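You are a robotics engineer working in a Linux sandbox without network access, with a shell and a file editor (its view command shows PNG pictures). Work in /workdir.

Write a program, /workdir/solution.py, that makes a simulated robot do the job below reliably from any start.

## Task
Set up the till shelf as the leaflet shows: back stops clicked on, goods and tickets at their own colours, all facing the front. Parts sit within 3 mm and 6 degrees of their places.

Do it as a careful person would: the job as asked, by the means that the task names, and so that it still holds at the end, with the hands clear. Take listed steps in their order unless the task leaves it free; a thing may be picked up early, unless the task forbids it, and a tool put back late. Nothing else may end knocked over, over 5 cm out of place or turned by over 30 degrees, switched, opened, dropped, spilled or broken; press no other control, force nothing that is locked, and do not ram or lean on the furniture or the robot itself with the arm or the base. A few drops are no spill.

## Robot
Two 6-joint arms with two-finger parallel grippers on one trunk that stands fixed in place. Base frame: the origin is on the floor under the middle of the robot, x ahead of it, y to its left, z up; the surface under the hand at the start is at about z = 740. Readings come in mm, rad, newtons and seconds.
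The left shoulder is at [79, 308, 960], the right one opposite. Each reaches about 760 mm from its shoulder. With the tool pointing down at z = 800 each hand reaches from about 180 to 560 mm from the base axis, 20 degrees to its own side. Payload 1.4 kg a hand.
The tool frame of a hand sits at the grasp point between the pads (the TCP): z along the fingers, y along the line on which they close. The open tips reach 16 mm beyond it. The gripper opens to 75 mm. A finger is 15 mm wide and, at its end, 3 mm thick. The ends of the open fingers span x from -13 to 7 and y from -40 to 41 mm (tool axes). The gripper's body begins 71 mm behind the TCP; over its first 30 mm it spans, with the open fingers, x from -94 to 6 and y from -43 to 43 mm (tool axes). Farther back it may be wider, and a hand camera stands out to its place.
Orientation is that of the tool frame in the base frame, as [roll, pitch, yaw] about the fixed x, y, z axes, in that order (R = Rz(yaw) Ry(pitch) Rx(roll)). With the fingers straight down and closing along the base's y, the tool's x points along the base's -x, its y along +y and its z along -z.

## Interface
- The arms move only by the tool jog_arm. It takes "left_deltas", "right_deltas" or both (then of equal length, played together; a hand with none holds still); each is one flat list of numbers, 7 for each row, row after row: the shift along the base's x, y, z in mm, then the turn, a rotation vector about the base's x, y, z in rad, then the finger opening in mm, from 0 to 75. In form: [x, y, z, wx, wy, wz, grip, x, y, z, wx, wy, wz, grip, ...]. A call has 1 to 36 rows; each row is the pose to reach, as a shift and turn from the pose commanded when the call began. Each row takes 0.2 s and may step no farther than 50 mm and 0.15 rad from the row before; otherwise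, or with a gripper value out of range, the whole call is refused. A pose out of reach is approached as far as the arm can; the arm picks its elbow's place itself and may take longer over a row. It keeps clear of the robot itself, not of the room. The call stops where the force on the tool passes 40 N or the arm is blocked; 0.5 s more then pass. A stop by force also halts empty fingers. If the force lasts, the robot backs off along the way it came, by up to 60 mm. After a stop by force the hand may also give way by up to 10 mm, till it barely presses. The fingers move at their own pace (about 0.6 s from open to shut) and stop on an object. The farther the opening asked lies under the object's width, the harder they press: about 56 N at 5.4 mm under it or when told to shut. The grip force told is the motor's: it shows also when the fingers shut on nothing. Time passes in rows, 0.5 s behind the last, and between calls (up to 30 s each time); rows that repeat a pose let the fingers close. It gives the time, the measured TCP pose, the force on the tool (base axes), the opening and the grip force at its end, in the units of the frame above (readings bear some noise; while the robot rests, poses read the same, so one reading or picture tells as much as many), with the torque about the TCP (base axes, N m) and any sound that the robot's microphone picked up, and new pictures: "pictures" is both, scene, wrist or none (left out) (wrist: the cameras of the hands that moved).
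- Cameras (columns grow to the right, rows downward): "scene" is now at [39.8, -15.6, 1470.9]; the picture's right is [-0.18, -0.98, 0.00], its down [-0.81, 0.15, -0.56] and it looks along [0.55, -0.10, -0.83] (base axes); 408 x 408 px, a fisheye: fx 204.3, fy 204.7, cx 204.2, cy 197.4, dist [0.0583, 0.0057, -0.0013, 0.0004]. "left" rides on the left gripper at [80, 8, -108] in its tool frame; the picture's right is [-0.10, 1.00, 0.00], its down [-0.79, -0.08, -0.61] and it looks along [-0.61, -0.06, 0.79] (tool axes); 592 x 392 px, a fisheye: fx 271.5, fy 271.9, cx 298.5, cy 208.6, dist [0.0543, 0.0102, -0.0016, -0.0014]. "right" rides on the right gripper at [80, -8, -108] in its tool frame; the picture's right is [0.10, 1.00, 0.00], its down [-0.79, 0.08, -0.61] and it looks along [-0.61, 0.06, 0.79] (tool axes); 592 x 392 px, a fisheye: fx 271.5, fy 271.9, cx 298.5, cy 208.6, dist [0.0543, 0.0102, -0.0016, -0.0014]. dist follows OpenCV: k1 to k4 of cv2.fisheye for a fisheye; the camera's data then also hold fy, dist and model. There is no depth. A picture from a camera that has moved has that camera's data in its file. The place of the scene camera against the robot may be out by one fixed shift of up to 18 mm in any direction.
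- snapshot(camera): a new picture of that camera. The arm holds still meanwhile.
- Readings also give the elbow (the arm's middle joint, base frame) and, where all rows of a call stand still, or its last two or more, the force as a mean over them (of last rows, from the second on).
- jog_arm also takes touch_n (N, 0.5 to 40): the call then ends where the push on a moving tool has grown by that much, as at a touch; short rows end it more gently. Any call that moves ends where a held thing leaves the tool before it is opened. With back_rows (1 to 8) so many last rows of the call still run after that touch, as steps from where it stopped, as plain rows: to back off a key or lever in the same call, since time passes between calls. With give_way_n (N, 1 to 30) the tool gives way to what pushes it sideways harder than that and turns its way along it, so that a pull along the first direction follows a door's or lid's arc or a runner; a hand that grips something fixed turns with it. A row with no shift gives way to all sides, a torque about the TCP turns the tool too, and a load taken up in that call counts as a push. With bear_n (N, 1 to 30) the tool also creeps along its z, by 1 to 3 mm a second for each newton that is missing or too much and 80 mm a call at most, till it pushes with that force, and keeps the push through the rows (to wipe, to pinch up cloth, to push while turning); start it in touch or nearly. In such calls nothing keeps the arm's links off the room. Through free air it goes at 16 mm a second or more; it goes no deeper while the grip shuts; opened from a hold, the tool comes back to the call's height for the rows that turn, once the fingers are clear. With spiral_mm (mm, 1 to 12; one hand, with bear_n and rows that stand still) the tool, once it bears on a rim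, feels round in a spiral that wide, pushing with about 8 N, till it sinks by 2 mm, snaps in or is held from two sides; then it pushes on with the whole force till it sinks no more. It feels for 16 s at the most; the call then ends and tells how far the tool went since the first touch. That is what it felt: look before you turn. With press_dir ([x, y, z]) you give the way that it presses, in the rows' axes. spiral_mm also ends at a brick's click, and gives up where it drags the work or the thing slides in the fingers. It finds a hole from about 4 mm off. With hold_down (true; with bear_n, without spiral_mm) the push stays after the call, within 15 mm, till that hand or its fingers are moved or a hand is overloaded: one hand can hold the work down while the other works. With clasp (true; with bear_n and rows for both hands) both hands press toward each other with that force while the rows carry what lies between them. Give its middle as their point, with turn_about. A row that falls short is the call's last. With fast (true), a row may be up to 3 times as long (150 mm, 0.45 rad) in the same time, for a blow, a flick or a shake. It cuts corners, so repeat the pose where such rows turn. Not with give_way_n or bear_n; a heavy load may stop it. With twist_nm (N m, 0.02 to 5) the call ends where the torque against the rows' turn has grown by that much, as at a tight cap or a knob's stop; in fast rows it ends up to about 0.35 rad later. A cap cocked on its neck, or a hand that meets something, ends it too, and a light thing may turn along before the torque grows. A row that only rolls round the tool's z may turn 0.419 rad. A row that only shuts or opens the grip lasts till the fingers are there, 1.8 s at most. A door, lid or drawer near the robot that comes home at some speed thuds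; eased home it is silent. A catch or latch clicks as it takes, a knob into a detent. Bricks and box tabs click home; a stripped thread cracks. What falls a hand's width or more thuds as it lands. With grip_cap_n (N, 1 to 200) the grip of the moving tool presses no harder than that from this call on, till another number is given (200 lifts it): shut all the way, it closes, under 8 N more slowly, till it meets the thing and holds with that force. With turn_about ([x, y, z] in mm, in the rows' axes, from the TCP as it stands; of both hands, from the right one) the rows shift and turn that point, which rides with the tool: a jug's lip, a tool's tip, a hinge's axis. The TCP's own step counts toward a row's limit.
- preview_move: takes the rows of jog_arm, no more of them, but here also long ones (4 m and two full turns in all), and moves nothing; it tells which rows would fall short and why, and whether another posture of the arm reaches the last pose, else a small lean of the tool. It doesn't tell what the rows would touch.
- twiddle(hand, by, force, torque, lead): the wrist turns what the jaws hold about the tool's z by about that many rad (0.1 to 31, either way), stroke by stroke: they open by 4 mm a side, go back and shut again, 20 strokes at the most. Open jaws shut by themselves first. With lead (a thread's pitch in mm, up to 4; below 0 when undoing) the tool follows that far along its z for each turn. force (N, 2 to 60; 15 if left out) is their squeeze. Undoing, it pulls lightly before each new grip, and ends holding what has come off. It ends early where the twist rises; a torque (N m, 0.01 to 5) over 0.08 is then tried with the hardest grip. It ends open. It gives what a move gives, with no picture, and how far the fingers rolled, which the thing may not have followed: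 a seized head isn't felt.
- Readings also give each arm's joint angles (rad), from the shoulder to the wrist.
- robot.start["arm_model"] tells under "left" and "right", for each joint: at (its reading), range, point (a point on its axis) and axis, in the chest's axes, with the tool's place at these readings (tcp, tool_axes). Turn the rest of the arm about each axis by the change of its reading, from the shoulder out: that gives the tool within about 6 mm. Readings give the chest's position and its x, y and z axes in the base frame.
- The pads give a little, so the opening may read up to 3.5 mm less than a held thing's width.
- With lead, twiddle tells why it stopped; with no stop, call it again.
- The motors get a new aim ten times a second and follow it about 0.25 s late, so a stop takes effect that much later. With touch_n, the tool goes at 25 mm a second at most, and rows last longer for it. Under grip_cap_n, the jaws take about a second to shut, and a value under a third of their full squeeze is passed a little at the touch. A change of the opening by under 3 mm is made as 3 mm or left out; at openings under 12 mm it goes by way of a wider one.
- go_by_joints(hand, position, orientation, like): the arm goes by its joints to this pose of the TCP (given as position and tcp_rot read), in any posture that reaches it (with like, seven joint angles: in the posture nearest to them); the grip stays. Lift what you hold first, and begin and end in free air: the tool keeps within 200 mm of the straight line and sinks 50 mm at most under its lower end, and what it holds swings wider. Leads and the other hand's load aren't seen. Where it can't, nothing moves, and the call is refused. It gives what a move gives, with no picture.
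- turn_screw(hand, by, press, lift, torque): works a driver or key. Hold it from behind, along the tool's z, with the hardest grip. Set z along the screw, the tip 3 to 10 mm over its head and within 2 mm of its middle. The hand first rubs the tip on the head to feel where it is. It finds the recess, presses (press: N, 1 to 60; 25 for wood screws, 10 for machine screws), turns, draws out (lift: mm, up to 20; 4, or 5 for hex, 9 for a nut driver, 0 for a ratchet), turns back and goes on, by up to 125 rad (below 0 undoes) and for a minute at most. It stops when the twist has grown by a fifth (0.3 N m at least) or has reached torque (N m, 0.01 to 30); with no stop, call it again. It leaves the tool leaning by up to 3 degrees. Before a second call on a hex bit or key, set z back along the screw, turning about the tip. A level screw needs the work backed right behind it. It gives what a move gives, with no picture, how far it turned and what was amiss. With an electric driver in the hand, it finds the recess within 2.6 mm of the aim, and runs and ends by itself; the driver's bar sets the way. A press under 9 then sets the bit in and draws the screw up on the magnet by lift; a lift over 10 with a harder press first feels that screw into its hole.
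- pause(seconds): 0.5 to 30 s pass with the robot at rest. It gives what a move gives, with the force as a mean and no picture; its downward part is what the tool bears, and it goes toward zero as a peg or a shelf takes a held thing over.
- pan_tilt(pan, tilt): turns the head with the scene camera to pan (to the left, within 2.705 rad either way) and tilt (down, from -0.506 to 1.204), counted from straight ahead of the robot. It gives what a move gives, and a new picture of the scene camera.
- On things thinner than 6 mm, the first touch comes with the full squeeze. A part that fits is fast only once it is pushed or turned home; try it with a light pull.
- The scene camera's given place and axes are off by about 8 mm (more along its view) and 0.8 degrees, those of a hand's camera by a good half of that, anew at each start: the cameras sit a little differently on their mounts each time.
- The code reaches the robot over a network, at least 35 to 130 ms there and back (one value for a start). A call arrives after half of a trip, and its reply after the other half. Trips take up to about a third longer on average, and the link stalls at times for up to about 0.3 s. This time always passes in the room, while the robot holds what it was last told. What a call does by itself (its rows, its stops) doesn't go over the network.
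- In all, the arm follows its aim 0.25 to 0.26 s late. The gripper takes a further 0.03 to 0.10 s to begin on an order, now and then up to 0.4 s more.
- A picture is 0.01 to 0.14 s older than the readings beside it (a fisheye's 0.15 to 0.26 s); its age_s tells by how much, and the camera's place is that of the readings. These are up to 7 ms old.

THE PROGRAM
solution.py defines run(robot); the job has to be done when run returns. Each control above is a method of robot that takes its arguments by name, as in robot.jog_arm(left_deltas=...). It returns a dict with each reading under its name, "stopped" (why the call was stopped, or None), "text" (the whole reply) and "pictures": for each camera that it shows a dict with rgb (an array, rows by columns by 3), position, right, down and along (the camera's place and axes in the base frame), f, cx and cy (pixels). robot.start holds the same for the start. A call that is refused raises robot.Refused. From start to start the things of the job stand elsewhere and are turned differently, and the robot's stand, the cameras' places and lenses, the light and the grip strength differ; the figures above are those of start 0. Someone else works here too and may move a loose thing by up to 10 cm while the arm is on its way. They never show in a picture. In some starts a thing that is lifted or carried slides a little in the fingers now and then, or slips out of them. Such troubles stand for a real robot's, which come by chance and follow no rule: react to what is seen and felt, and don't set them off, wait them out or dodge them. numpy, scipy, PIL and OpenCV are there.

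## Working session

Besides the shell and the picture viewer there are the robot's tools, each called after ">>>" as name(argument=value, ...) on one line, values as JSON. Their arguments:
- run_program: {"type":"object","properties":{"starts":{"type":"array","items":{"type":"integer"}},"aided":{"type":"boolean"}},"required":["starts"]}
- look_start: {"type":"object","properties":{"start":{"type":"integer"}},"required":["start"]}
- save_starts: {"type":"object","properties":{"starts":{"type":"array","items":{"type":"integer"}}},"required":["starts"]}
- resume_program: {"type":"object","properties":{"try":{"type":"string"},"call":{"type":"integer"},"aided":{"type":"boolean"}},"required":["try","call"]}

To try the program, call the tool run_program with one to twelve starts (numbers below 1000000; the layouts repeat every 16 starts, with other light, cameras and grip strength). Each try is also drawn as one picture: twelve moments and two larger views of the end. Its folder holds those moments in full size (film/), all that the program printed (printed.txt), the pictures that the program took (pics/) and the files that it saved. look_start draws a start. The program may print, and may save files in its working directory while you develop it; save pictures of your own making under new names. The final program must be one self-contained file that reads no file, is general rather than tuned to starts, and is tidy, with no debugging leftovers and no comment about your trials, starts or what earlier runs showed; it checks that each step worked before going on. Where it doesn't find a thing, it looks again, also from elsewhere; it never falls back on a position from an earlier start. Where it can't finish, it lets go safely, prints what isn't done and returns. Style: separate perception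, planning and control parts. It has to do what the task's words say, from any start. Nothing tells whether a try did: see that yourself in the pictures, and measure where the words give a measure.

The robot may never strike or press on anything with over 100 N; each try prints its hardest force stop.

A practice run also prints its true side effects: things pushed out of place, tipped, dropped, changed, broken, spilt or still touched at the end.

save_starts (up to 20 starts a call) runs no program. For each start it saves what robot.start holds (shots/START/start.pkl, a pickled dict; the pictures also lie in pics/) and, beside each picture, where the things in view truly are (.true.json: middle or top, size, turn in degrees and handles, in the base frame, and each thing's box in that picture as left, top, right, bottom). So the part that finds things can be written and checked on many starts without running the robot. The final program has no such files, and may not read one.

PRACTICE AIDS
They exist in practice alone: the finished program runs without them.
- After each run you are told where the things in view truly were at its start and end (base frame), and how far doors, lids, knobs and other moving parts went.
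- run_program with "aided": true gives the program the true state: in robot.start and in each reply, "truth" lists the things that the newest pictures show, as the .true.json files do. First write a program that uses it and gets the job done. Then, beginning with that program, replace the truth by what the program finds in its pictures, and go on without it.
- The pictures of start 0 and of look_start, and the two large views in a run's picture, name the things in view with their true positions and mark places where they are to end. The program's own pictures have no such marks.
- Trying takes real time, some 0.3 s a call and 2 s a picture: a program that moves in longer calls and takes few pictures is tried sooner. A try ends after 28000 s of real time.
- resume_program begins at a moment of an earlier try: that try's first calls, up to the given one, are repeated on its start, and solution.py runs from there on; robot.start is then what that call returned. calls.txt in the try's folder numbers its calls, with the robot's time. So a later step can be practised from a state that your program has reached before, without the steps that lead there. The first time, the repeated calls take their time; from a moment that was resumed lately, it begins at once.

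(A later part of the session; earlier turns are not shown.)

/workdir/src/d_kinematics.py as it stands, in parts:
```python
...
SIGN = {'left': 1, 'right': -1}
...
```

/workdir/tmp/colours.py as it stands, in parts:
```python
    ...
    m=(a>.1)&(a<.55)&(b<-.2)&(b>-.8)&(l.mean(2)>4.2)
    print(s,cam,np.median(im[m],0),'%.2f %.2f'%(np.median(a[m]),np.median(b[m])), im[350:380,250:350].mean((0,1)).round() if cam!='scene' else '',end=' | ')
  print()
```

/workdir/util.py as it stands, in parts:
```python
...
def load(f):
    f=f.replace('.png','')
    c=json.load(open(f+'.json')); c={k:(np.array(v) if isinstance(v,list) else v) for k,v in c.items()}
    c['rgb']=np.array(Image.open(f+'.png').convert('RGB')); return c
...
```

```bash
cd /workdir && cat src/f_control.py src/g_job.py devtail.py build.py
```

```text
# ======================================================================================
# Control: soft joints with friction
# ======================================================================================

STIFFNESS = np.array([80.0, 80.0, 80.0, 10.0, 10.0, 10.0]) * 1000
# By how much a joint's aim leads it: at rest, while it slides, and till a pulse of two rows moves it.
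REST_LEAD = np.array([3.0, -4.0, -9.0, 0.0, 4.0, 4.0]) / 1000
SAG = np.array([0.0, -4.0, -9.0, 0.0, 0.0, 0.0]) / 1000
SLIDING_LEAD = np.array([6.5, 24.0, 13.0, 15.0, 13.0, 15.0]) / 1000
PULSE_LEAD = np.array([9.5, 32.0, 16.0, 13.0, 16.0, 13.0]) / 1000
PULSE_GAIN = np.array([0.6, 0.95, 0.7, 0.5, 0.55, 0.6])
PULSE_SCATTER = np.array([1.9, 5.0, 5.5, 3.8, 1.6, 2.3]) / 1000
JOINTS = np.arange(6)
JOINT_SETS = [list(chosen) for size in range(1, 7) for chosen in itertools.combinations(JOINTS, size)]
# Paces in mm for each row.
TRAVEL_PACE, NEAR_PACE, CREEP_PACE, PACE_CHANGE = 42.0, 16.0, 3.0, 11.0


class Setback(Exception):
    """A step did not work."""


def rows_along(arm, joints, paces):
    """Joint angles for each row along a line through these, speeding up and slowing down gently."""
    tools = [arm.tool(angles) for angles in joints]
    lengths = np.maximum([distance_between(a, b) for a, b in zip(tools, tools[1:])],
                         np.maximum(200 * np.abs(np.diff(joints, axis=0)).max(1), 1e-3))
    marks = np.r_[0, np.cumsum(lengths)]
    gone = np.linspace(0, marks[-1], int(marks[-1] / 2) + 3)
    limit = np.array(paces, float)[np.clip(np.searchsorted(marks, gone) - 1, 0, len(paces) - 1)]
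    headings = unit(np.diff(np.array(tools)[:, :3, 3], axis=0))
    straightness = np.r_[-1, np.sum(headings[1:] * headings[:-1], 1), -1]
    for mark, share in zip(marks, (0.5 + straightness / 2) ** 2):
        corner = np.argmin(np.abs(gone - mark))
        limit[corner] = min(limit[corner], CREEP_PACE + share * TRAVEL_PACE)
    limit = np.sqrt((limit ** 2 + 2 * PACE_CHANGE * np.abs(gone[:, None] - gone)).min(1))
    times = np.r_[0, np.cumsum(2 * np.diff(gone) / (limit[1:] + limit[:-1]))]
    gone = np.interp(np.linspace(0, times[-1], int(np.ceil(times[-1])) + 1), times, gone)
    return np.array([np.interp(gone, marks, column) for column in np.transpose(joints)]).T


class Arm:
    """Moves one arm by aims for its joints that make up for their friction and for the load."""

    def __init__(self, robot, side):
        self.robot, self.side = robot, side
        picture = Picture(robot.start['pictures'][side])
        self.model = ArmModel(side, measure_mount(picture, side, robot.start[side + '_opening']))
        self.sliding_lead = SAG + np.outer([-1, 1], SLIDING_LEAD)
        self.pulse_lead = SAG + np.outer([-1, 1], PULSE_LEAD)
        self.joints = self.command = self.load = self.grip = None
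        self.asked_opening, self.weight, self.parked = 75.0, 0.0, False
        self._read(robot.start)

    def _read(self, reply):
        sign = SIGN[self.side]
        self.read_tool = pose(reply[self.side + '_position'],
                              Rotation.from_euler('xyz', reply[self.side + '_tcp_rot']).as_matrix())
        angles = np.delete(reply[self.side + '_joint angles'], 2) - [0, 0, 0, 0, np.pi / 2, 0]
        joints = (angles * [-sign, 1, 1, 1, sign, -sign] + joints_for(self.side, self.read_tool, np.inf)[0]) / 2
        if self.joints is not None:
            self.model.wander(joints - self.joints)
        self.joints, self.opening, self.text = joints, reply[self.side + '_opening'], reply['text']
        if self.load:
            self.load.place = self.tool() @ self.grip

    def tool(self):
        return self.model.tool(self.joints)

    def balls(self):
        return loaded_balls(self.load.kind, self.grip) if self.load else hand_balls(round(self.asked_opening))

    def picture(self):
        return Picture(self.robot.snapshot(camera=self.side)['pictures'][self.side])

    def jump(self, joints):
        """Lets the robot take the arm to a posture through free air."""
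        tool, sign = tool_at(self.side, joints), SIGN[self.side]
        like = np.insert(joints * [-sign, 1, 1, 1, sign, -sign] + [0, 0, 0, 0, np.pi / 2, 0], 2, 0)
        self._read(self.robot.go_by_joints(hand=self.side, position=tool[:3, 3].tolist(), like=like.tolist(),
                                           orientation=Rotation.from_matrix(tool[:3, :3]).as_euler('xyz').tolist()))
        self.command = tool

    def _send(self, aims, **options):
        self.parked = False
        for first in range(0, len(aims), 36):
            tools = [tool_at(self.side, aim) for aim in aims[first:first + 36]]
            rows = [[*difference(tool, self.command), self.asked_opening] for tool in tools]
            steps = np.diff(np.vstack([np.zeros(7), rows]), axis=0)
            if np.linalg.norm(steps[:, :3], axis=1).max() > 49 or np.linalg.norm(steps[:, 3:6], axis=1).max() > 0.147:
                options['fast'] = True
            reply = self.robot.jog_arm(**{self.side + '_deltas': np.ravel(rows).tolist()}, **options)
            self._read(reply)
            self.command = self.read_tool if reply['stopped'] or 'now the measured' in self.text else tools[-1]
            log('send', self, aims, reply)  # dev
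            if reply['stopped']:
                raise Setback(f'the {self.side} arm was stopped: {reply["stopped"]}')

    def _bearing(self, joints, upward):
        """The lead that gives an upward force at the held part."""
        if not upward:
            return np.zeros(6)
        point = apply(self.model.tool(joints) @ self.grip, self.load.model.centre)
        return upward * self.model.rates(joints, point)[2] / STIFFNESS

    def _rest(self, joints):
        return joints + REST_LEAD + self._bearing(joints, self.weight)

    def follow(self, vias, paces):
        """Goes along straight lines in joint space through the vias."""
        joints = rows_along(self.model, [self.joints] + list(vias), paces)
        aims, heading, held = [], np.zeros(6, int), joints[0]
        for index in range(1, len(joints)):
            ahead = joints[min(index + 1, len(joints) - 1)] - held
            moving = np.abs(ahead) > 0.003
            heading = np.where(moving, np.sign(ahead), heading).astype(int)
            held = np.where(moving, joints[index], held)
            lead = np.where(heading == 0, REST_LEAD, self.sliding_lead[(heading > 0).astype(int), JOINTS])
            aims.append(joints[index] + lead + self._bearing(joints[index], self.weight))
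        self._send(aims + [aims[-1], self._rest(joints[-1])])
        log('follow', self, joints, heading)  # dev
        slid = np.abs(joints[-1] - joints[max(len(joints) - 5, 0)]) > 0.015
        return np.where(slid, heading, 0), joints[-1] - self.joints

    def travel(self, vias):
        """Goes through free air, and learns from how far the joints fell short."""
        heading, short = self.follow(vias, [TRAVEL_PACE] * len(vias))
        self.sliding_lead[(heading > 0).astype(int), JOINTS] += 0.25 * np.clip(short, -0.015, 0.015) * (heading != 0)

    def slide(self, tools, pace=NEAR_PACE):
        """Moves the tool along straight lines through these poses."""
        vias, start = [], self.tool()
        for end in tools:
            shares = np.linspace(0, 1, int(distance_between(end, start) / 12) + 2)[1:]
            vias += [self.model.exactly(nudged(start, share * difference(end, start))) for share in shares]
            start = end
        self.follow(vias, [pace] * len(vias))

    def pulse(self, change, learn=True):
        """Moves joints by small angles with a short push, which their friction makes stick."""
        before, way = self.joints, (change > 0).astype(int)
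        lead = np.where(change == 0, REST_LEAD, self.pulse_lead[way, JOINTS] + change / PULSE_GAIN)
        aim = before + lead + self._bearing(before, self.weight)
        self._send([aim, aim, self._rest(before + change)], fast=True)
        log('pulse', self, change, self.joints - before, lead)  # dev
        if learn:
            short = np.clip((before + change - self.joints) / PULSE_GAIN, -0.01, 0.01)
            self.pulse_lead[way, JOINTS] += 0.3 * short * (change != 0)

    def miss(self, target, point, weights):
        """The weighted twist that is left to bring the tool to the target, at a point that rides with it."""
        twist = difference(target @ pose(point), self.tool() @ pose(point))
        return weights @ twist

    def settle(self, target, point, weights, tries=6, learn=True):
        """Pulses the joints that help most till the weighted miss is under one. Tells whether anything moved."""
        for attempt in range(tries):
            miss = self.miss(target, point, weights)
            log('settle', self, miss)  # dev
            if np.abs(miss).max() < 1:
                return attempt > 0
            rates = weights @ self.model.rates(self.joints, apply(self.tool(), point))
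            sway, options = np.sum(rates ** 2, 0), []
            for chosen in JOINT_SETS:
                columns, change = rates[:, chosen], np.zeros(6)
                change[chosen] = np.linalg.solve(columns.T @ columns + np.diag(0.04 * sway[chosen]), columns.T @ miss)
                scatter = sway[chosen] @ (PULSE_SCATTER[chosen] ** 2 + 0.04 * change[chosen] ** 2)
                options.append((np.sum((miss - rates @ change) ** 2) + 0.5 * scatter, change))
            self.pulse(min(options, key=lambda option: option[0])[1], learn)
        return True

    def plunge_way(self, point):
        """The shift of a point for each mm that the shoulder alone lowers it."""
        rates = self.model.rates(self.joints, point)[:3, 1]
        return rates / -rates[2]

    def plunge(self, point, depth):
        """Lowers a point by the shoulder alone, so that it goes a known way."""
        self.pulse(np.eye(6)[1] * depth / -self.model.rates(self.joints, point)[2, 1], learn=False)

    def press(self, force):
        """Pushes the held part straight down on what it rests on, then eases off. Tells whether it clicked."""
        leads = [self._bearing(self.joints, -part) for part in np.linspace(0, force, int(force / 5) + 2)[1:]]
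        friction = np.sign(leads[-1]) * np.minimum(np.abs(leads[-1]) * 3, SLIDING_LEAD)
        leads = leads + [leads[-1]] + leads[-2::-2]
        self.weight = 0.0
        self._send([self.joints + SAG + friction + lead for lead in leads] + [self._rest(self.joints)])
        clicked = 'click' in self.text
        self.relax()
        return clicked

    def relax(self):
        self._send([self._rest(self.joints)])

    def set_opening(self, opening, **options):
        """Moves the fingers while the arm stays where it is."""
        self.relax()
        self.asked_opening = float(opening)
        rows = [0, 0, 0, 0, 0, 0, self.asked_opening]
        reply = self.robot.jog_arm(**{self.side + '_deltas': rows}, **options)
        self._read(reply)
        log('grip', self, reply)  # dev

    def take(self, part):
        """Closes the fingers on a part, and tells whether they hold it."""
        self.set_opening(0)
        if not part.kind.width - 4.5 < self.opening < part.kind.width + 2 or self.opening < 0.4:
            return False
        hold = inverse(self.tool()) @ part.place @ pose(part.kind.hold)
        hold[1, 3] = 0
        across = hold[:3, 1] if len(part.kind.yaws) == 1 else unit(np.cross(hold[:3, 2], np.cross([0, 1, 0], hold[:3, 2])))
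        hold[:3, :3] = turn(np.cross(across, [0, 1, 0])) @ hold[:3, :3]
        self.load, self.grip, self.weight = part, hold @ pose(-part.kind.hold), part.kind.weight
        self.held_opening = self.opening
        return True

    def holds(self):
        return self.load is not None and self.opening > max(self.held_opening - 2, 0.4)

    def let_go(self, opening):
        self.weight = 0.0
        self.load = None
        self.set_opening(opening)
# ======================================================================================
# The job
# ======================================================================================

GATE_HOVER, GATE_DEPTH = 5.0, 4.5
HEAD_POSES = ((0.2, 0.95), (0.55, 0.95), (-0.25, 0.95))


def weighting(axes, leeway, way=None):
    """Weighs a twist by the leeway in a part's axes. With a way down, the miss counts where that way ends."""
    weights = np.kron(np.eye(2), axes[:3, :3].T)
    if way is not None:
        weights[:2, 2] += weights[:2, :3] @ (way + UP)
    return weights / np.reshape(leeway, (6, 1))


def offset_from(goal, part):
    """How far a part is off its goal, in the goal's axes."""
    return difference(inverse(goal.place) @ part.place, pose())


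class Job:
    def __init__(self, robot):
        self.robot = robot
        self.arms = {side: Arm(robot, side) for side in SIGN}
        self.bench, self.goals = None, []

    # ---- getting about

    def room(self, arm):
        return Room([thing for thing in self.bench.things if thing is not arm.load], arm.model)

    def go(self, arm, joints):
        for other in self.arms.values():
            if other is not arm:
                self.park(other)
        self.route(arm, joints)

    def route(self, arm, joints):
        vias = plan_route(arm.model, self.room(arm), arm.joints, joints, arm.balls())
        log('route', arm, vias)  # dev
        if vias is None:
            raise Setback('there is no clear route')
        arm.travel(vias)

    def park(self, arm):
        if not arm.parked:
            self.route(arm, PARKED[arm.side])
            arm.parked = True

    # ---- looking

    def look(self, arm, focus=None):
        return self.bench.look(arm, arm.picture(), focus)

    def scene_picture(self, pan, tilt):
        self.robot.pan_tilt(pan=pan, tilt=tilt)
        self.robot.pause(seconds=0.5)
        return Picture(self.robot.snapshot(camera='scene')['pictures']['scene'])

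    def survey(self):
        for arm in self.arms.values():
            arm.jump(PARKED[arm.side])
            arm.parked = True
        for head in HEAD_POSES:
            picture = self.scene_picture(*head)
            if self.bench is None:
                place, score = find_shelf(picture)
                if score < 0.45:
                    continue
                self.bench = Bench(picture, place)
                self.goals = leaflet(self.bench.shelf.place)
            self.bench.search(self.bench.scene_view(picture), self.bench.missing(self.goals))
            if not self.bench.missing(self.goals):
                break
        log('survey', self)  # dev

    def calibrate(self, arm):
        for swing in (0.0, 0.2, -0.2):
            self.go(arm, vantage(arm.model, self.bench.shelf.place[:3, 3], swing=swing))
            self.look(arm)
            if arm.model.calibrated:
                return
        raise Setback(f'the {arm.side} camera does not find the shelf')

    # ---- taking a part

    def plan(self, goal, favourite):
        placed = [other.part for other in self.goals]
        models = [arm.model for arm in self.arms.values()]
        transfer = cheapest(plan_transfer(models, self.bench.things, part, goal, favourite)
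                            for part in self.bench.parts if part.kind is goal.kind and part not in placed)
        if transfer is None:
            raise Setback(f'no {goal.kind.name} can be brought there')
        log('plan', transfer)  # dev
        return transfer

    def approach(self, goal):
        """Brings a hand close to a part for the goal, with the part in sight."""
        seen = None
        for _ in range(6):
            busy = [arm.model for arm in self.arms.values() if not arm.parked]
            transfer = self.plan(goal, busy[0] if busy else None)
            arm = self.arms[transfer.arm.side]
            if not arm.model.calibrated:
                self.calibrate(arm)
                continue
            if seen is transfer.part and distance_between(arm.tool(), transfer.standoff) < 70:
                return arm, transfer
            arm.asked_opening = goal.kind.opening
            self.go(arm, arm.model.reach(transfer.standoff)[0])
            seen = transfer.part if self.look(arm, transfer.part).shows(transfer.part) else None
            if seen is None:
                raise Setback(f'the {goal.kind.name} is not where it was')
        raise Setback(f'the {goal.kind.name} cannot be approached')

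    def pick(self, arm, transfer):
        part, tool = transfer.part, transfer.part.place @ transfer.grasp
        arm.slide([transfer.standoff] * (distance_between(arm.tool(), transfer.standoff) > 15) + [tool])
        arm.settle(tool, (0, 0, 0), weighting(part.place, (2, 2, 2, 2 * DEG, 5 * DEG, 2 * DEG)), 4)
        log('pregrasp', self, arm, part)  # dev
        if not arm.take(part):
            arm.let_go(part.kind.opening)
            arm.slide([transfer.standoff])
            raise Setback(f'the fingers missed the {part.name}')
        part.spread = SPREAD_FRESH
        arm.slide([shifted(arm.tool(), LIFT * UP)])

    # ---- setting a part down

    def line_up(self, arm, goal, gate):
        """Brings the held part to where a plunge takes it through the gate."""
        passage = goal.at(gate.offset)
        way = arm.plunge_way(passage[:3, 3])
        weights = weighting(passage, np.insert(gate.leeway, 2, 3.0), way)
        for attempt in range(4):
            tool = shifted(passage, -GATE_HOVER * way) @ inverse(arm.grip)
            if distance_between(arm.tool(), tool) > 14 and attempt == 0:
                arm.slide([tool])
            if not arm.settle(tool, arm.grip[:3, 3], weights) and attempt > 0:
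                return
            self.look(arm)

    def put(self, arm, goal):
        part = arm.load
        self.go(arm, arm.model.reach(goal.at(goal.hover) @ inverse(arm.grip))[0])
        self.look(arm)
        for gate in goal.gates:
            self.line_up(arm, goal, gate)
            arm.plunge(part.place[:3, 3], offset_from(goal, part)[2] - gate.offset[2] + GATE_DEPTH)
            log('offset', 'plunged', goal, part)  # dev
            self.look(arm)
            log('offset', 'seen', goal, part)  # dev
        if goal.clicks:
            for force in (10, 16, 22, 28):
                clicked = arm.press(force)
                log('offset', f'pressed {force} {arm.text[-200:]}', goal, part)  # dev
                if clicked:
                    break
        else:
            if offset_from(goal, part)[2] > 2:
                arm.slide([shifted(arm.tool(), -(offset_from(goal, part)[2] + 1) * UP)], 6)
            arm.press(goal.push)
        self.look(arm)
        log('offset', 'seated', goal, part)  # dev
        arm.let_go(part.kind.release)
        _, away = way_out(arm.model, self.room(arm), arm.tool(), part.kind.release)
        if away is None:
            away = shifted(arm.tool(), STANDOFF * unit(UP - arm.tool()[:3, 2]))
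        arm.slide([away])
        self.look(arm)
        log('offset', 'left', goal, part)  # dev
        part.spread = SPREAD_STANDING if goal not in self.goals else SPREAD_SLOTTED
        goal.part = part

    def fill(self, goal):
        while goal.part is None:
            arm, transfer = self.approach(goal)
            self.pick(arm, transfer)
            self.put(arm, transfer.goal)

    def do(self):
        self.survey()
        for goal in self.goals:
            if skipped(goal): continue  # dev
            self.fill(goal)
        for arm in self.arms.values():
            self.park(arm)


def run(robot):
    Job(robot).do()
import os, pickle, time, traceback
ONLY = None
_T0 = time.time(); _LOG = []; _NOW = [0.0]; _N = [0]
np.set_printoptions(precision=1, suppress=True, linewidth=200, floatmode='fixed')
def skipped(goal):
    return ONLY is not None and not any(w in goal.name for w in ONLY)
def _w(*a):
    with open('log.txt', 'a') as f: print('%4d %6.1f' % (_N[0], _NOW[0]), *a, file=f)
def _tw(t): return '%s %s' % (np.array(t[:3]), np.array(t[3:]) / DEG)
def _overlay(view, name):
    sc = 2; pic = view.picture; im = cv2.resize(pic.rgb, None, fx=sc, fy=sc, interpolation=cv2.INTER_CUBIC)
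    for t in view.traced():
        o = view.outline(t, 4); px, _ = o.seen(pic, inverse(view.camera) @ t.place)
        for q, cr in zip(px, o.before == o.behind):
            cv2.circle(im, tuple(np.rint(((q + .5) * sc - .5) * 16).astype(int)), 10, (0, 255, 255) if cr else (255, 0, 0) if view.lacks(t) else (255, 255, 0), -1, cv2.LINE_AA, 4)
    cv2.imwrite(name, im[::-1, ::-1, ::-1])
def log(what, *a):
    if what == 'send':
        arm, aims, r = a; _LOG.append(('send', _N[0], arm.side, np.array(aims), arm.joints, r['stopped'], r[arm.side + '_contact_force'], arm.weight))
        if r['stopped'] or 'measured one' in r['text'] or 'ound' in r['text']: _w('!!', r['stopped'], [l for l in r['text'].split('\n') if not l.startswith(('left_', 'right_', 'time', 'chest', 'head'))])
    elif what == 'follow':
        arm, joints, heading = a; _LOG.append(('follow', _N[0], arm.side, joints, heading, arm.joints, arm.weight, arm.sliding_lead.copy()))
        _w('follow', arm.side[0], len(joints) - 1, 'rows, short', np.rint((joints[-1] - arm.joints) * 1000).astype(int), heading, 'mm', arm.model.tool(joints[-1])[:3, 3] - arm.tool()[:3, 3], 'open %.1f' % arm.opening)
    elif what == 'pulse':
        arm, want, got, lead = a; _LOG.append(('pulse', _N[0], arm.side, want, got, lead, arm.joints, arm.weight))
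        _w('   pulse', np.rint(want * 1000).astype(int), '->', np.rint(got * 1000).astype(int))
    elif what == 'settle': _w('  miss', a[1])
    elif what == 'grip': _w('grip', a[0].asked_opening, '->', a[0].opening, 'N', a[1][a[0].side + '_gripper_force'], a[1]['stopped'])
    elif what == 'look':
        arm, view, cam, focus = a; tool0 = cam @ inverse(arm.model.mount); tool1 = view.camera @ inverse(arm.model.mount)
        s = ' '.join('%s:%.2f/%d' % (''.join(w[0] for w in t.name.split()) + ('*' if t is focus or t is arm.load else ''), view.support[t], view.count[t]) for t in view.count if view.count[t] > 10)
        _w('LOOK', arm.side[0], 'tool', _tw(difference(tool1, tool0)), ('grip ' + _tw(difference(arm.load.place, tool1 @ arm.grip))) if arm.load else '', s)
        _LOG.append(('look', _N[0], arm.side, arm.joints, arm.opening, arm.model.mount, cam, view.doubt, view.camera, view.doubt_left, arm.grip if arm.load else None, [(t.name, t.place, t.spread, t in view.riders) for t in view.things], arm.weight))
    elif what == 'route': _w('route', a[0].side, None if a[1] is None else [np.rint(a[0].model.tool(v)[:3, 3]).astype(int).tolist() for v in a[1]])
    elif what == 'plan':
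        t = a[0]; z = t.grasp[:3, 2]; _w('PLAN', t.part.name, np.rint(t.part.place[:3, 3]), 'yaw %.0f' % (yaw_of(t.part.place) / DEG), '->', t.goal.name, np.rint(t.goal.place[:2, 3]), t.arm.side, 'tilt %.0f yaw %.0f cost %.1f' % (np.arccos(-z[2]) / DEG, np.arctan2(z[1], z[0]) / DEG, t.cost))
    elif what == 'survey': _w('survey', a[0].bench.shelf.place[:2, 3], '%.1f' % (yaw_of(a[0].bench.shelf.place) / DEG), [(p.name, *np.rint(p.place[:2, 3]).astype(int).tolist()) for p in a[0].bench.parts])
    elif what == 'offset': _w('OFF', a[0], a[1].name, _tw(offset_from(a[1], a[2])))
    elif what == 'pregrasp': pass
    else: _w(what, *a)
class _Counted:
    def __init__(self, robot): self._r = robot; self.start = robot.start; self.Refused = robot.Refused
    def __getattr__(self, name):
        f = getattr(self._r, name)
        def call(**kw):
            _N[0] += 1; r = f(**kw)
            if 'time_s' in r: _NOW[0] = r['time_s']
            return r
        return call
_run = run
def run(robot):
    try: _run(_Counted(robot))
    except Exception: _w(traceback.format_exc()); print(traceback.format_exc()[-600:])
    pickle.dump(_LOG, open('log.pkl', 'wb')); print('wall %.0f s, sim %.0f s, calls %d' % (time.time() - _T0, _NOW[0], _N[0]))
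"""build.py [final] [NAME=value ...]: writes solution.py (dev build unless 'final')."""
import glob,sys,re
def source(final=False,settings=()):
    s='\n\n\n'.join(open(f).read().strip('\n') for f in sorted(glob.glob('/workdir/src/*.py')))+'\n'
    if final: return ''.join(l for l in s.splitlines(True) if not l.rstrip().endswith('# dev'))
    return s+'\n\n'+open('/workdir/devtail.py').read()+''.join(x+'\n' for x in settings)
if __name__=='__main__':
    a=sys.argv[1:]
    open('/workdir/solution.py','w').write(source('final' in a,[x for x in a if x!='final']))
```

```bash
cd /workdir && cat exp4.py tmp/t16.py tmp/sends.py dev.py ov.py tmp/t14.py
```

```text
import pickle
def run(robot):
    LOG=[]; rng=np.random.default_rng(1); cur={}; m={}; cmd={}
    def rd(s,r):
        sg=SIGN[s]; T=pose(r[s+'_position'],Rotation.from_euler('xyz',r[s+'_tcp_rot']).as_matrix())
        a=(np.delete(r[s+'_joint angles'],2)-[0,0,0,0,np.pi/2,0])*[-sg,1,1,1,sg,-sg]
        return (a+joints_for(s,T,np.inf)[0])/2
    def call(seq,tag):
        a={s+'_deltas':[float(x) for q in seq[s] for x in list(difference(tool_at(s,q),cur[s]))+[75]] for s in seq}
        r=robot.jog_arm(**a,fast=True)
        for s in seq:
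            cur[s]=tool_at(s,seq[s][-1]); new=rd(s,r)
            LOG.append(dict(tag=tag,side=s,seq=np.array(seq[s]),c0=cmd[s],m0=m.get(s),m=new,F=r[s+'_contact_force'],T=r[s+'_wrist_torque'],stop=r['stopped'],t=r['time_s'])); m[s]=new; cmd[s]=seq[s][-1]
        if r['stopped'] or 'measured one' in r['text']: print('stop',tag,r['stopped'])
    W=np.array([8,36,20,20,17,19])/1000
    for k,(rad,z,tilt,yaw) in enumerate([(320,930,15,0),(430,930,20,30),(500,940,30,-30),(570,930,40,0),(400,1000,45,20),(630,920,55,0),(540,920,45,35)]):
        q0={}
        for s,sg in SIGN.items():
            az=15*DEG*sg; T=pose(shoulder(s)*[1,1,0]+[rad*np.cos(az),rad*np.sin(az),z],tool_axes(az+yaw*DEG*sg,tilt*DEG))
            q0[s]=joints_for(s,T,495)[0]; T=tool_at(s,q0[s])
            r=robot.go_by_joints(hand=s,position=list(T[:3,3]),orientation=list(Rotation.from_matrix(T[:3,:3]).as_euler('xyz'))); cur[s]=T; m[s]=rd(s,r); cmd[s]=q0[s]
        lag={s:[] for s in SIGN}
        for i in range(6):
            if i%2==0: sg={s:rng.choice([-1,1],6) for s in SIGN}
            else: sg={s:-sg[s] for s in SIGN}
            n=(3,3,5,5,8,8)[i]
            call({s:list(np.linspace(cmd[s],q0[s]+sg[s]*(W+.02),n+1)[1:])+[q0[s]+sg[s]*(W+.02)] for s in SIGN},('ramp',k,n))
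            for s in SIGN: lag[s].append(cmd[s]-m[s])
        B={s:np.mean(lag[s],0) for s in SIGN}; F={s:np.mean(np.abs(lag[s]-B[s]),0) for s in SIGN}
        for i in range(4):
            amp=np.array([1.9,-1.8,1.7,-1.6,1.5,-1.4,1.3,-1.2,1.1,-1.0,0,0])[:,None] if i<2 else np.array([1.8,-1.6,1.4,-1.2,1.0,0,0])[:,None]
            call({s:list(q0[s]+rng.normal(0,.006,6)+B[s]+amp*(F[s]+.004)*rng.choice([-1,1],6)) for s in SIGN},('dither',k,i))
        for i in range(12):
            seq={}; width=1+i%2
            for s in SIGN:
                sg=np.where(rng.random(6)<.5+(q0[s]-m[s])/.06,1,-1)
                A=sg*(F[s]+.003)*rng.uniform(.9,2.4 if width==1 else 1.9,6)*(rng.random(6)<.55)
                seq[s]=[m[s]+B[s]+A]*width+[m[s]+B[s]]
            call(seq,('pulse',k,width))
    pickle.dump(LOG,open('log.pkl','wb'))
import sys; sys.path.insert(0,'/workdir')
from dev import *
I=lambda v:np.rint(np.array(v)*1000).astype(int)
for run in sorted(glob.glob('runs/011_*')):
    L=pickle.load(open(run+'/log.pkl','rb'))
    for s in SIGN:
        print(run,s)
        for k in range(7):
            R=[e for e in L if e['side']==s and e['tag'][:2]==('ramp',k)]
            lag=np.array([e['seq'][-1]-e['m'] for e in R]); B=lag.mean(0); F=np.abs(lag-B).mean(0)
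            D=np.array([e['seq'][-1]-e['m']-B for e in L if e['side']==s and e['tag'][:2]==('dither',k)])
            print(' ',k,'B',I(B),'F',I(F),'sd',I(np.abs(lag-B).std(0)),'dither',I(D.mean(0)),I(D.std(0)))
import sys; sys.path.insert(0,'/workdir')
from dev import *
L=pickle.load(open(sys.argv[1]+'/log.pkl','rb')); lo,hi=int(sys.argv[2]),int(sys.argv[3]); prev={}
I=lambda v:np.rint(v*1000).astype(int)
for e in L:
    if e[0]=='send':
        _,n,side,aims,q,stop,F,w=e
        if lo<=n<=hi and side in prev:
            print(n,'moved',I(q-prev[side]),'mm',tool_at(side,q)[:3,3]-tool_at(side,prev[side])[:3,3],'F',F,'aims',*[str(I(a-prev[side])) for a in aims[-6:]])
        prev[side]=q
import os; os.environ.setdefault('OMP_NUM_THREADS','1'); os.environ.setdefault('OPENBLAS_NUM_THREADS','1')
import sys,pickle,json,time,glob; sys.path.insert(0,'/workdir')
import build,util
exec(compile(build.source(),'SRC','exec'))
np.set_printoptions(precision=1,suppress=True,linewidth=170,floatmode="fixed")
def draw(view,sc=2,box=None,flip=True,things=None):
    pic=view.picture; im=cv2.resize(pic.rgb,None,fx=sc,fy=sc,interpolation=cv2.INTER_CUBIC)
    for t in things or view.traced():
        o=view.outline(t,1.5 if sc>2 else 2.5); px,_=o.seen(pic,inverse(view.camera)@t.place)
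        for q,cr in zip(px,o.before==o.behind):
            cv2.circle(im,tuple(np.rint(((q+.5)*sc-.5)*16).astype(int)),8,(0,255,255) if cr else (255,0,0) if view.lacks(t) else (255,255,0),-1,cv2.LINE_AA,4)
    if box: im=im[box[1]*sc:box[3]*sc,box[0]*sc:box[2]*sc]
    return im[::-1,::-1].copy() if flip else im
KINDS={k.name:k for k in [DIVIDER_KIND,STOP_KIND,*GOODS_KINDS.values(),*TICKET_KINDS.values()]}
def looks(run):
    L=[e for e in pickle.load(open(run+'/log.pkl','rb')) if e[0]=='look']
    F=sorted((f for f in glob.glob(run+'/pics/*.png') if 'scene' not in f and '/000_' not in f),key=lambda f:int(f.split('/')[-1].split('_')[0]))
    return {e[1]:e+(f,) for e,f in zip(L,F)}
def view_of(run,e):
    _,n,side,q,op,mount,cam0,doubt,cam,left,grip,things,w,f=e
    pic=Picture(util.load(f)); T=[];R=[]
    for name,place,spread,rider in things:
        t=Part(KINDS[name],place,spread) if name in KINDS else Thing(name,{'shelf':SHELF,'racks':RACKS,'hand':hand_mask(round(op))}[name],place,spread)
        (R if rider else T).append(t)
    return View(pic,cam,doubt,T,R)
"""ov.py run scale n n n [x0 y0 x1 y1 as box=..] -> tmp/a.png"""
from dev import *
run=sys.argv[1]; sc=float(sys.argv[2]); L=looks(run); ims=[]; box=None; cols=None; raw=False
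for a in sys.argv[3:]:
    if a.startswith('box='): box=list(map(int,a[4:].split(','))); continue
    if a.startswith('cols='): cols=int(a[5:]); continue
    if a=='raw': raw=not raw; continue
    v=view_of(run,L[int(a)]); k=max(2,int(np.ceil(sc)))
    im=draw(v,k) if not raw else cv2.resize(v.picture.rgb,None,fx=k,fy=k,interpolation=cv2.INTER_CUBIC)[::-1,::-1].copy()
    if box: im=im[box[1]*k:box[3]*k,box[0]*k:box[2]*k]
    im=cv2.resize(im,None,fx=sc/k,fy=sc/k,interpolation=cv2.INTER_AREA); cv2.putText(im,a,(4,16),0,.6,(255,255,0),2); ims.append(im)
util.save(ims,'tmp/a.png',cols or min(len(ims),max(1,1800//ims[0].shape[1])))
import sys; sys.path.insert(0,'/workdir')
from dev import *
LAY=pickle.load(open('tmp/layouts.pkl','rb'))
SH={s:(534,-50) for s in range(16)}; SH.update({s:(534,-100) for s in (1,4,14)}); SH.update({s:(484,300) for s in (5,6,10,15)})
KN={'hand gel bottle':GOODS_KINDS[GREEN],'bubble mix bottle':GOODS_KINDS[PINK],'cotton bud box':GOODS_KINDS[BLUE],'back stop':STOP_KIND,'shelf divider':DIVIDER_KIND,**{COLOUR_NAMES[c]+' price ticket':k for c,k in TICKET_KINDS.items()}}
for s in (map(int,sys.argv[1:]) if sys.argv[1:] else range(16)):
    t0=time.time(); sh=upright(SH[s][0]+6,SH[s][1],740); goals=leaflet(sh)
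    parts=[Part(KN[t['name']],upright(*t['centre'][:2],t['foot_top_z'][0],(t['yaw']+90)*DEG),None) for t in LAY[s] if t['name'] in KN]
    things=[Thing('shelf',SHELF,sh),Thing('racks',RACKS,sh)]+parts
    arms=[ArmModel(x,nominal_mount(x)[0]) for x in SIGN]; fav=None; out=[]; q={a:PARKED[a.side] for a in arms}
    for g in goals:
        while g.part is None:
            tr=cheapest(plan_transfer(arms,things,p,g,fav) for p in parts if p.kind is g.kind and p not in [o.part for o in goals])
            if tr is None: out.append('NONE:'+g.name); break
            a=tr.arm; z=tr.grasp[:3,2]; txt='%s%s%.0f/%.0f'%('>' if tr.goal is not g else '',a.side[0].upper(),np.arccos(-z[2])/DEG,tr.cost)
            if fav and fav is not a:
                if plan_route(fav,Room(things,fav),q[fav],PARKED[fav.side],hand_balls(60)) is None: txt+='!park'
                q[fav]=PARKED[fav.side]
            fav=a
            if plan_route(a,Room(things,a),q[a],a.reach(tr.standoff)[0],hand_balls(g.kind.opening)) is None: txt+='!go'
            rest=[t for t in things if t is not tr.part]
            if plan_route(a,Room(rest,a),a.reach(shifted(tr.part.place@tr.grasp,LIFT*UP))[0],a.reach(tr.goal.at(tr.goal.hover)@tr.grasp)[0],loaded_balls(g.kind,inverse(tr.grasp))) is None: txt+='!carry'
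            tr.part.place=tr.goal.place; tr.goal.part=tr.part
            q[a]=a.reach(way_out(a,Room(things,a),tr.goal.place@tr.grasp,g.kind.release)[1])[0]; out.append(txt)
    print(s,' '.join(out),'%.0fs'%(time.time()-t0),flush=True)
```

```bash
cd /workdir && cat > tmp/t17.py <<'E'
import sys; sys.path.insert(0,'/workdir')
from dev import *
I=lambda v:np.rint(np.array(v)*1000).astype(int)
rows=[]
for run in sorted(glob.glob('runs/011_*')):
    L=pickle.load(open(run+'/log.pkl','rb'))
    for s in SIGN:
        for k in range(7):
            R=[e for e in L if e['side']==s and e['tag'][:2]==('ramp',k)]
            lag=np.array([e['seq'][-1]-e['m'] for e in R]); B=lag.mean(0); F=np.abs(lag-B).mean(0)
            for e in L:
                if e['side']==s and e['tag'][:2]==('pulse',k):
                    rows.append(dict(run=run,s=s,k=k,w=e['tag'][2],A=e['seq'][0]-e['m0'],B=B,F=F,d=e['m']-e['m0'],q=e['m0'],prev=e['c0']-e['m0']))
pickle.dump(rows,open('tmp/pulses.pkl','wb'))
# scatter plots: x = (A - B0 - sign*F), y = d
W,H=300,260
im=np.full((H*4,W*6,3),255,np.uint8)
B0=np.array([0,-4,-2,-1.5,0,0])/1000
cols=[(255,0,0),(0,160,0),(0,0,255),(200,0,200),(0,170,170),(200,120,0),(0,0,0)]
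for j in range(6):
    for wi,w in enumerate((1,2)):
        for si,sg in enumerate((1,-1)):
            x0,y0=j*W,(wi*2+si)*H
            P=lambda x,y:(int(x0+50+x*5),int(y0+H-40-y*5))
            for g in range(-10,50,10):
                cv2.line(im,P(g,-5),P(g,42),(200,200,200) if g else (100,100,100)); cv2.line(im,P(-10,g),P(48,g),(200,200,200) if g else (100,100,100)) if g>=0 else 0
            cv2.line(im,P(0,0),P(40,40),(200,200,200))
            cv2.putText(im,'J%d w%d %+d'%(j+1,w,sg),(x0+5,y0+15),0,.5,(0,0,0))
            for r in rows:
                a=r['A'][j]-r['B'][j]
                if r['w']==w and abs(a)>1e-4 and np.sign(a)==sg:
                    cv2.circle(im,P((abs(a)-r['F'][j])*1000,sg*r['d'][j]*1000),2,cols[r['k']],-1)
cv2.imwrite('tmp/a.png',im[...,::-1])
# unpulsed drift
for j in range(6):
    d=np.array([r['d'][j] for r in rows if abs(r['A'][j]-r['B'][j])<1e-4]); print(j,'unpulsed',len(d),'%.2f %.2f'%(d.mean()*1000,d.std()*1000), np.percentile(d*1000,[1,5,95,99]))
E
python tmp/t17.py
```

```text
0 unpulsed 228 -0.01 1.11 [-3.4 -1.8  1.8  2.3]
1 unpulsed 213 -0.04 0.59 [-1.2 -1.0  1.0  1.6]
2 unpulsed 249 -0.04 2.13 [-8.5 -1.8  2.1  7.2]
3 unpulsed 216 -0.10 1.09 [-3.3 -1.9  1.3  2.0]
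4 unpulsed 234 -0.03 0.85 [-2.1 -1.4  1.2  2.3]
5 unpulsed 240 0.04 0.67 [-1.6 -1.0  1.1  1.6]
```

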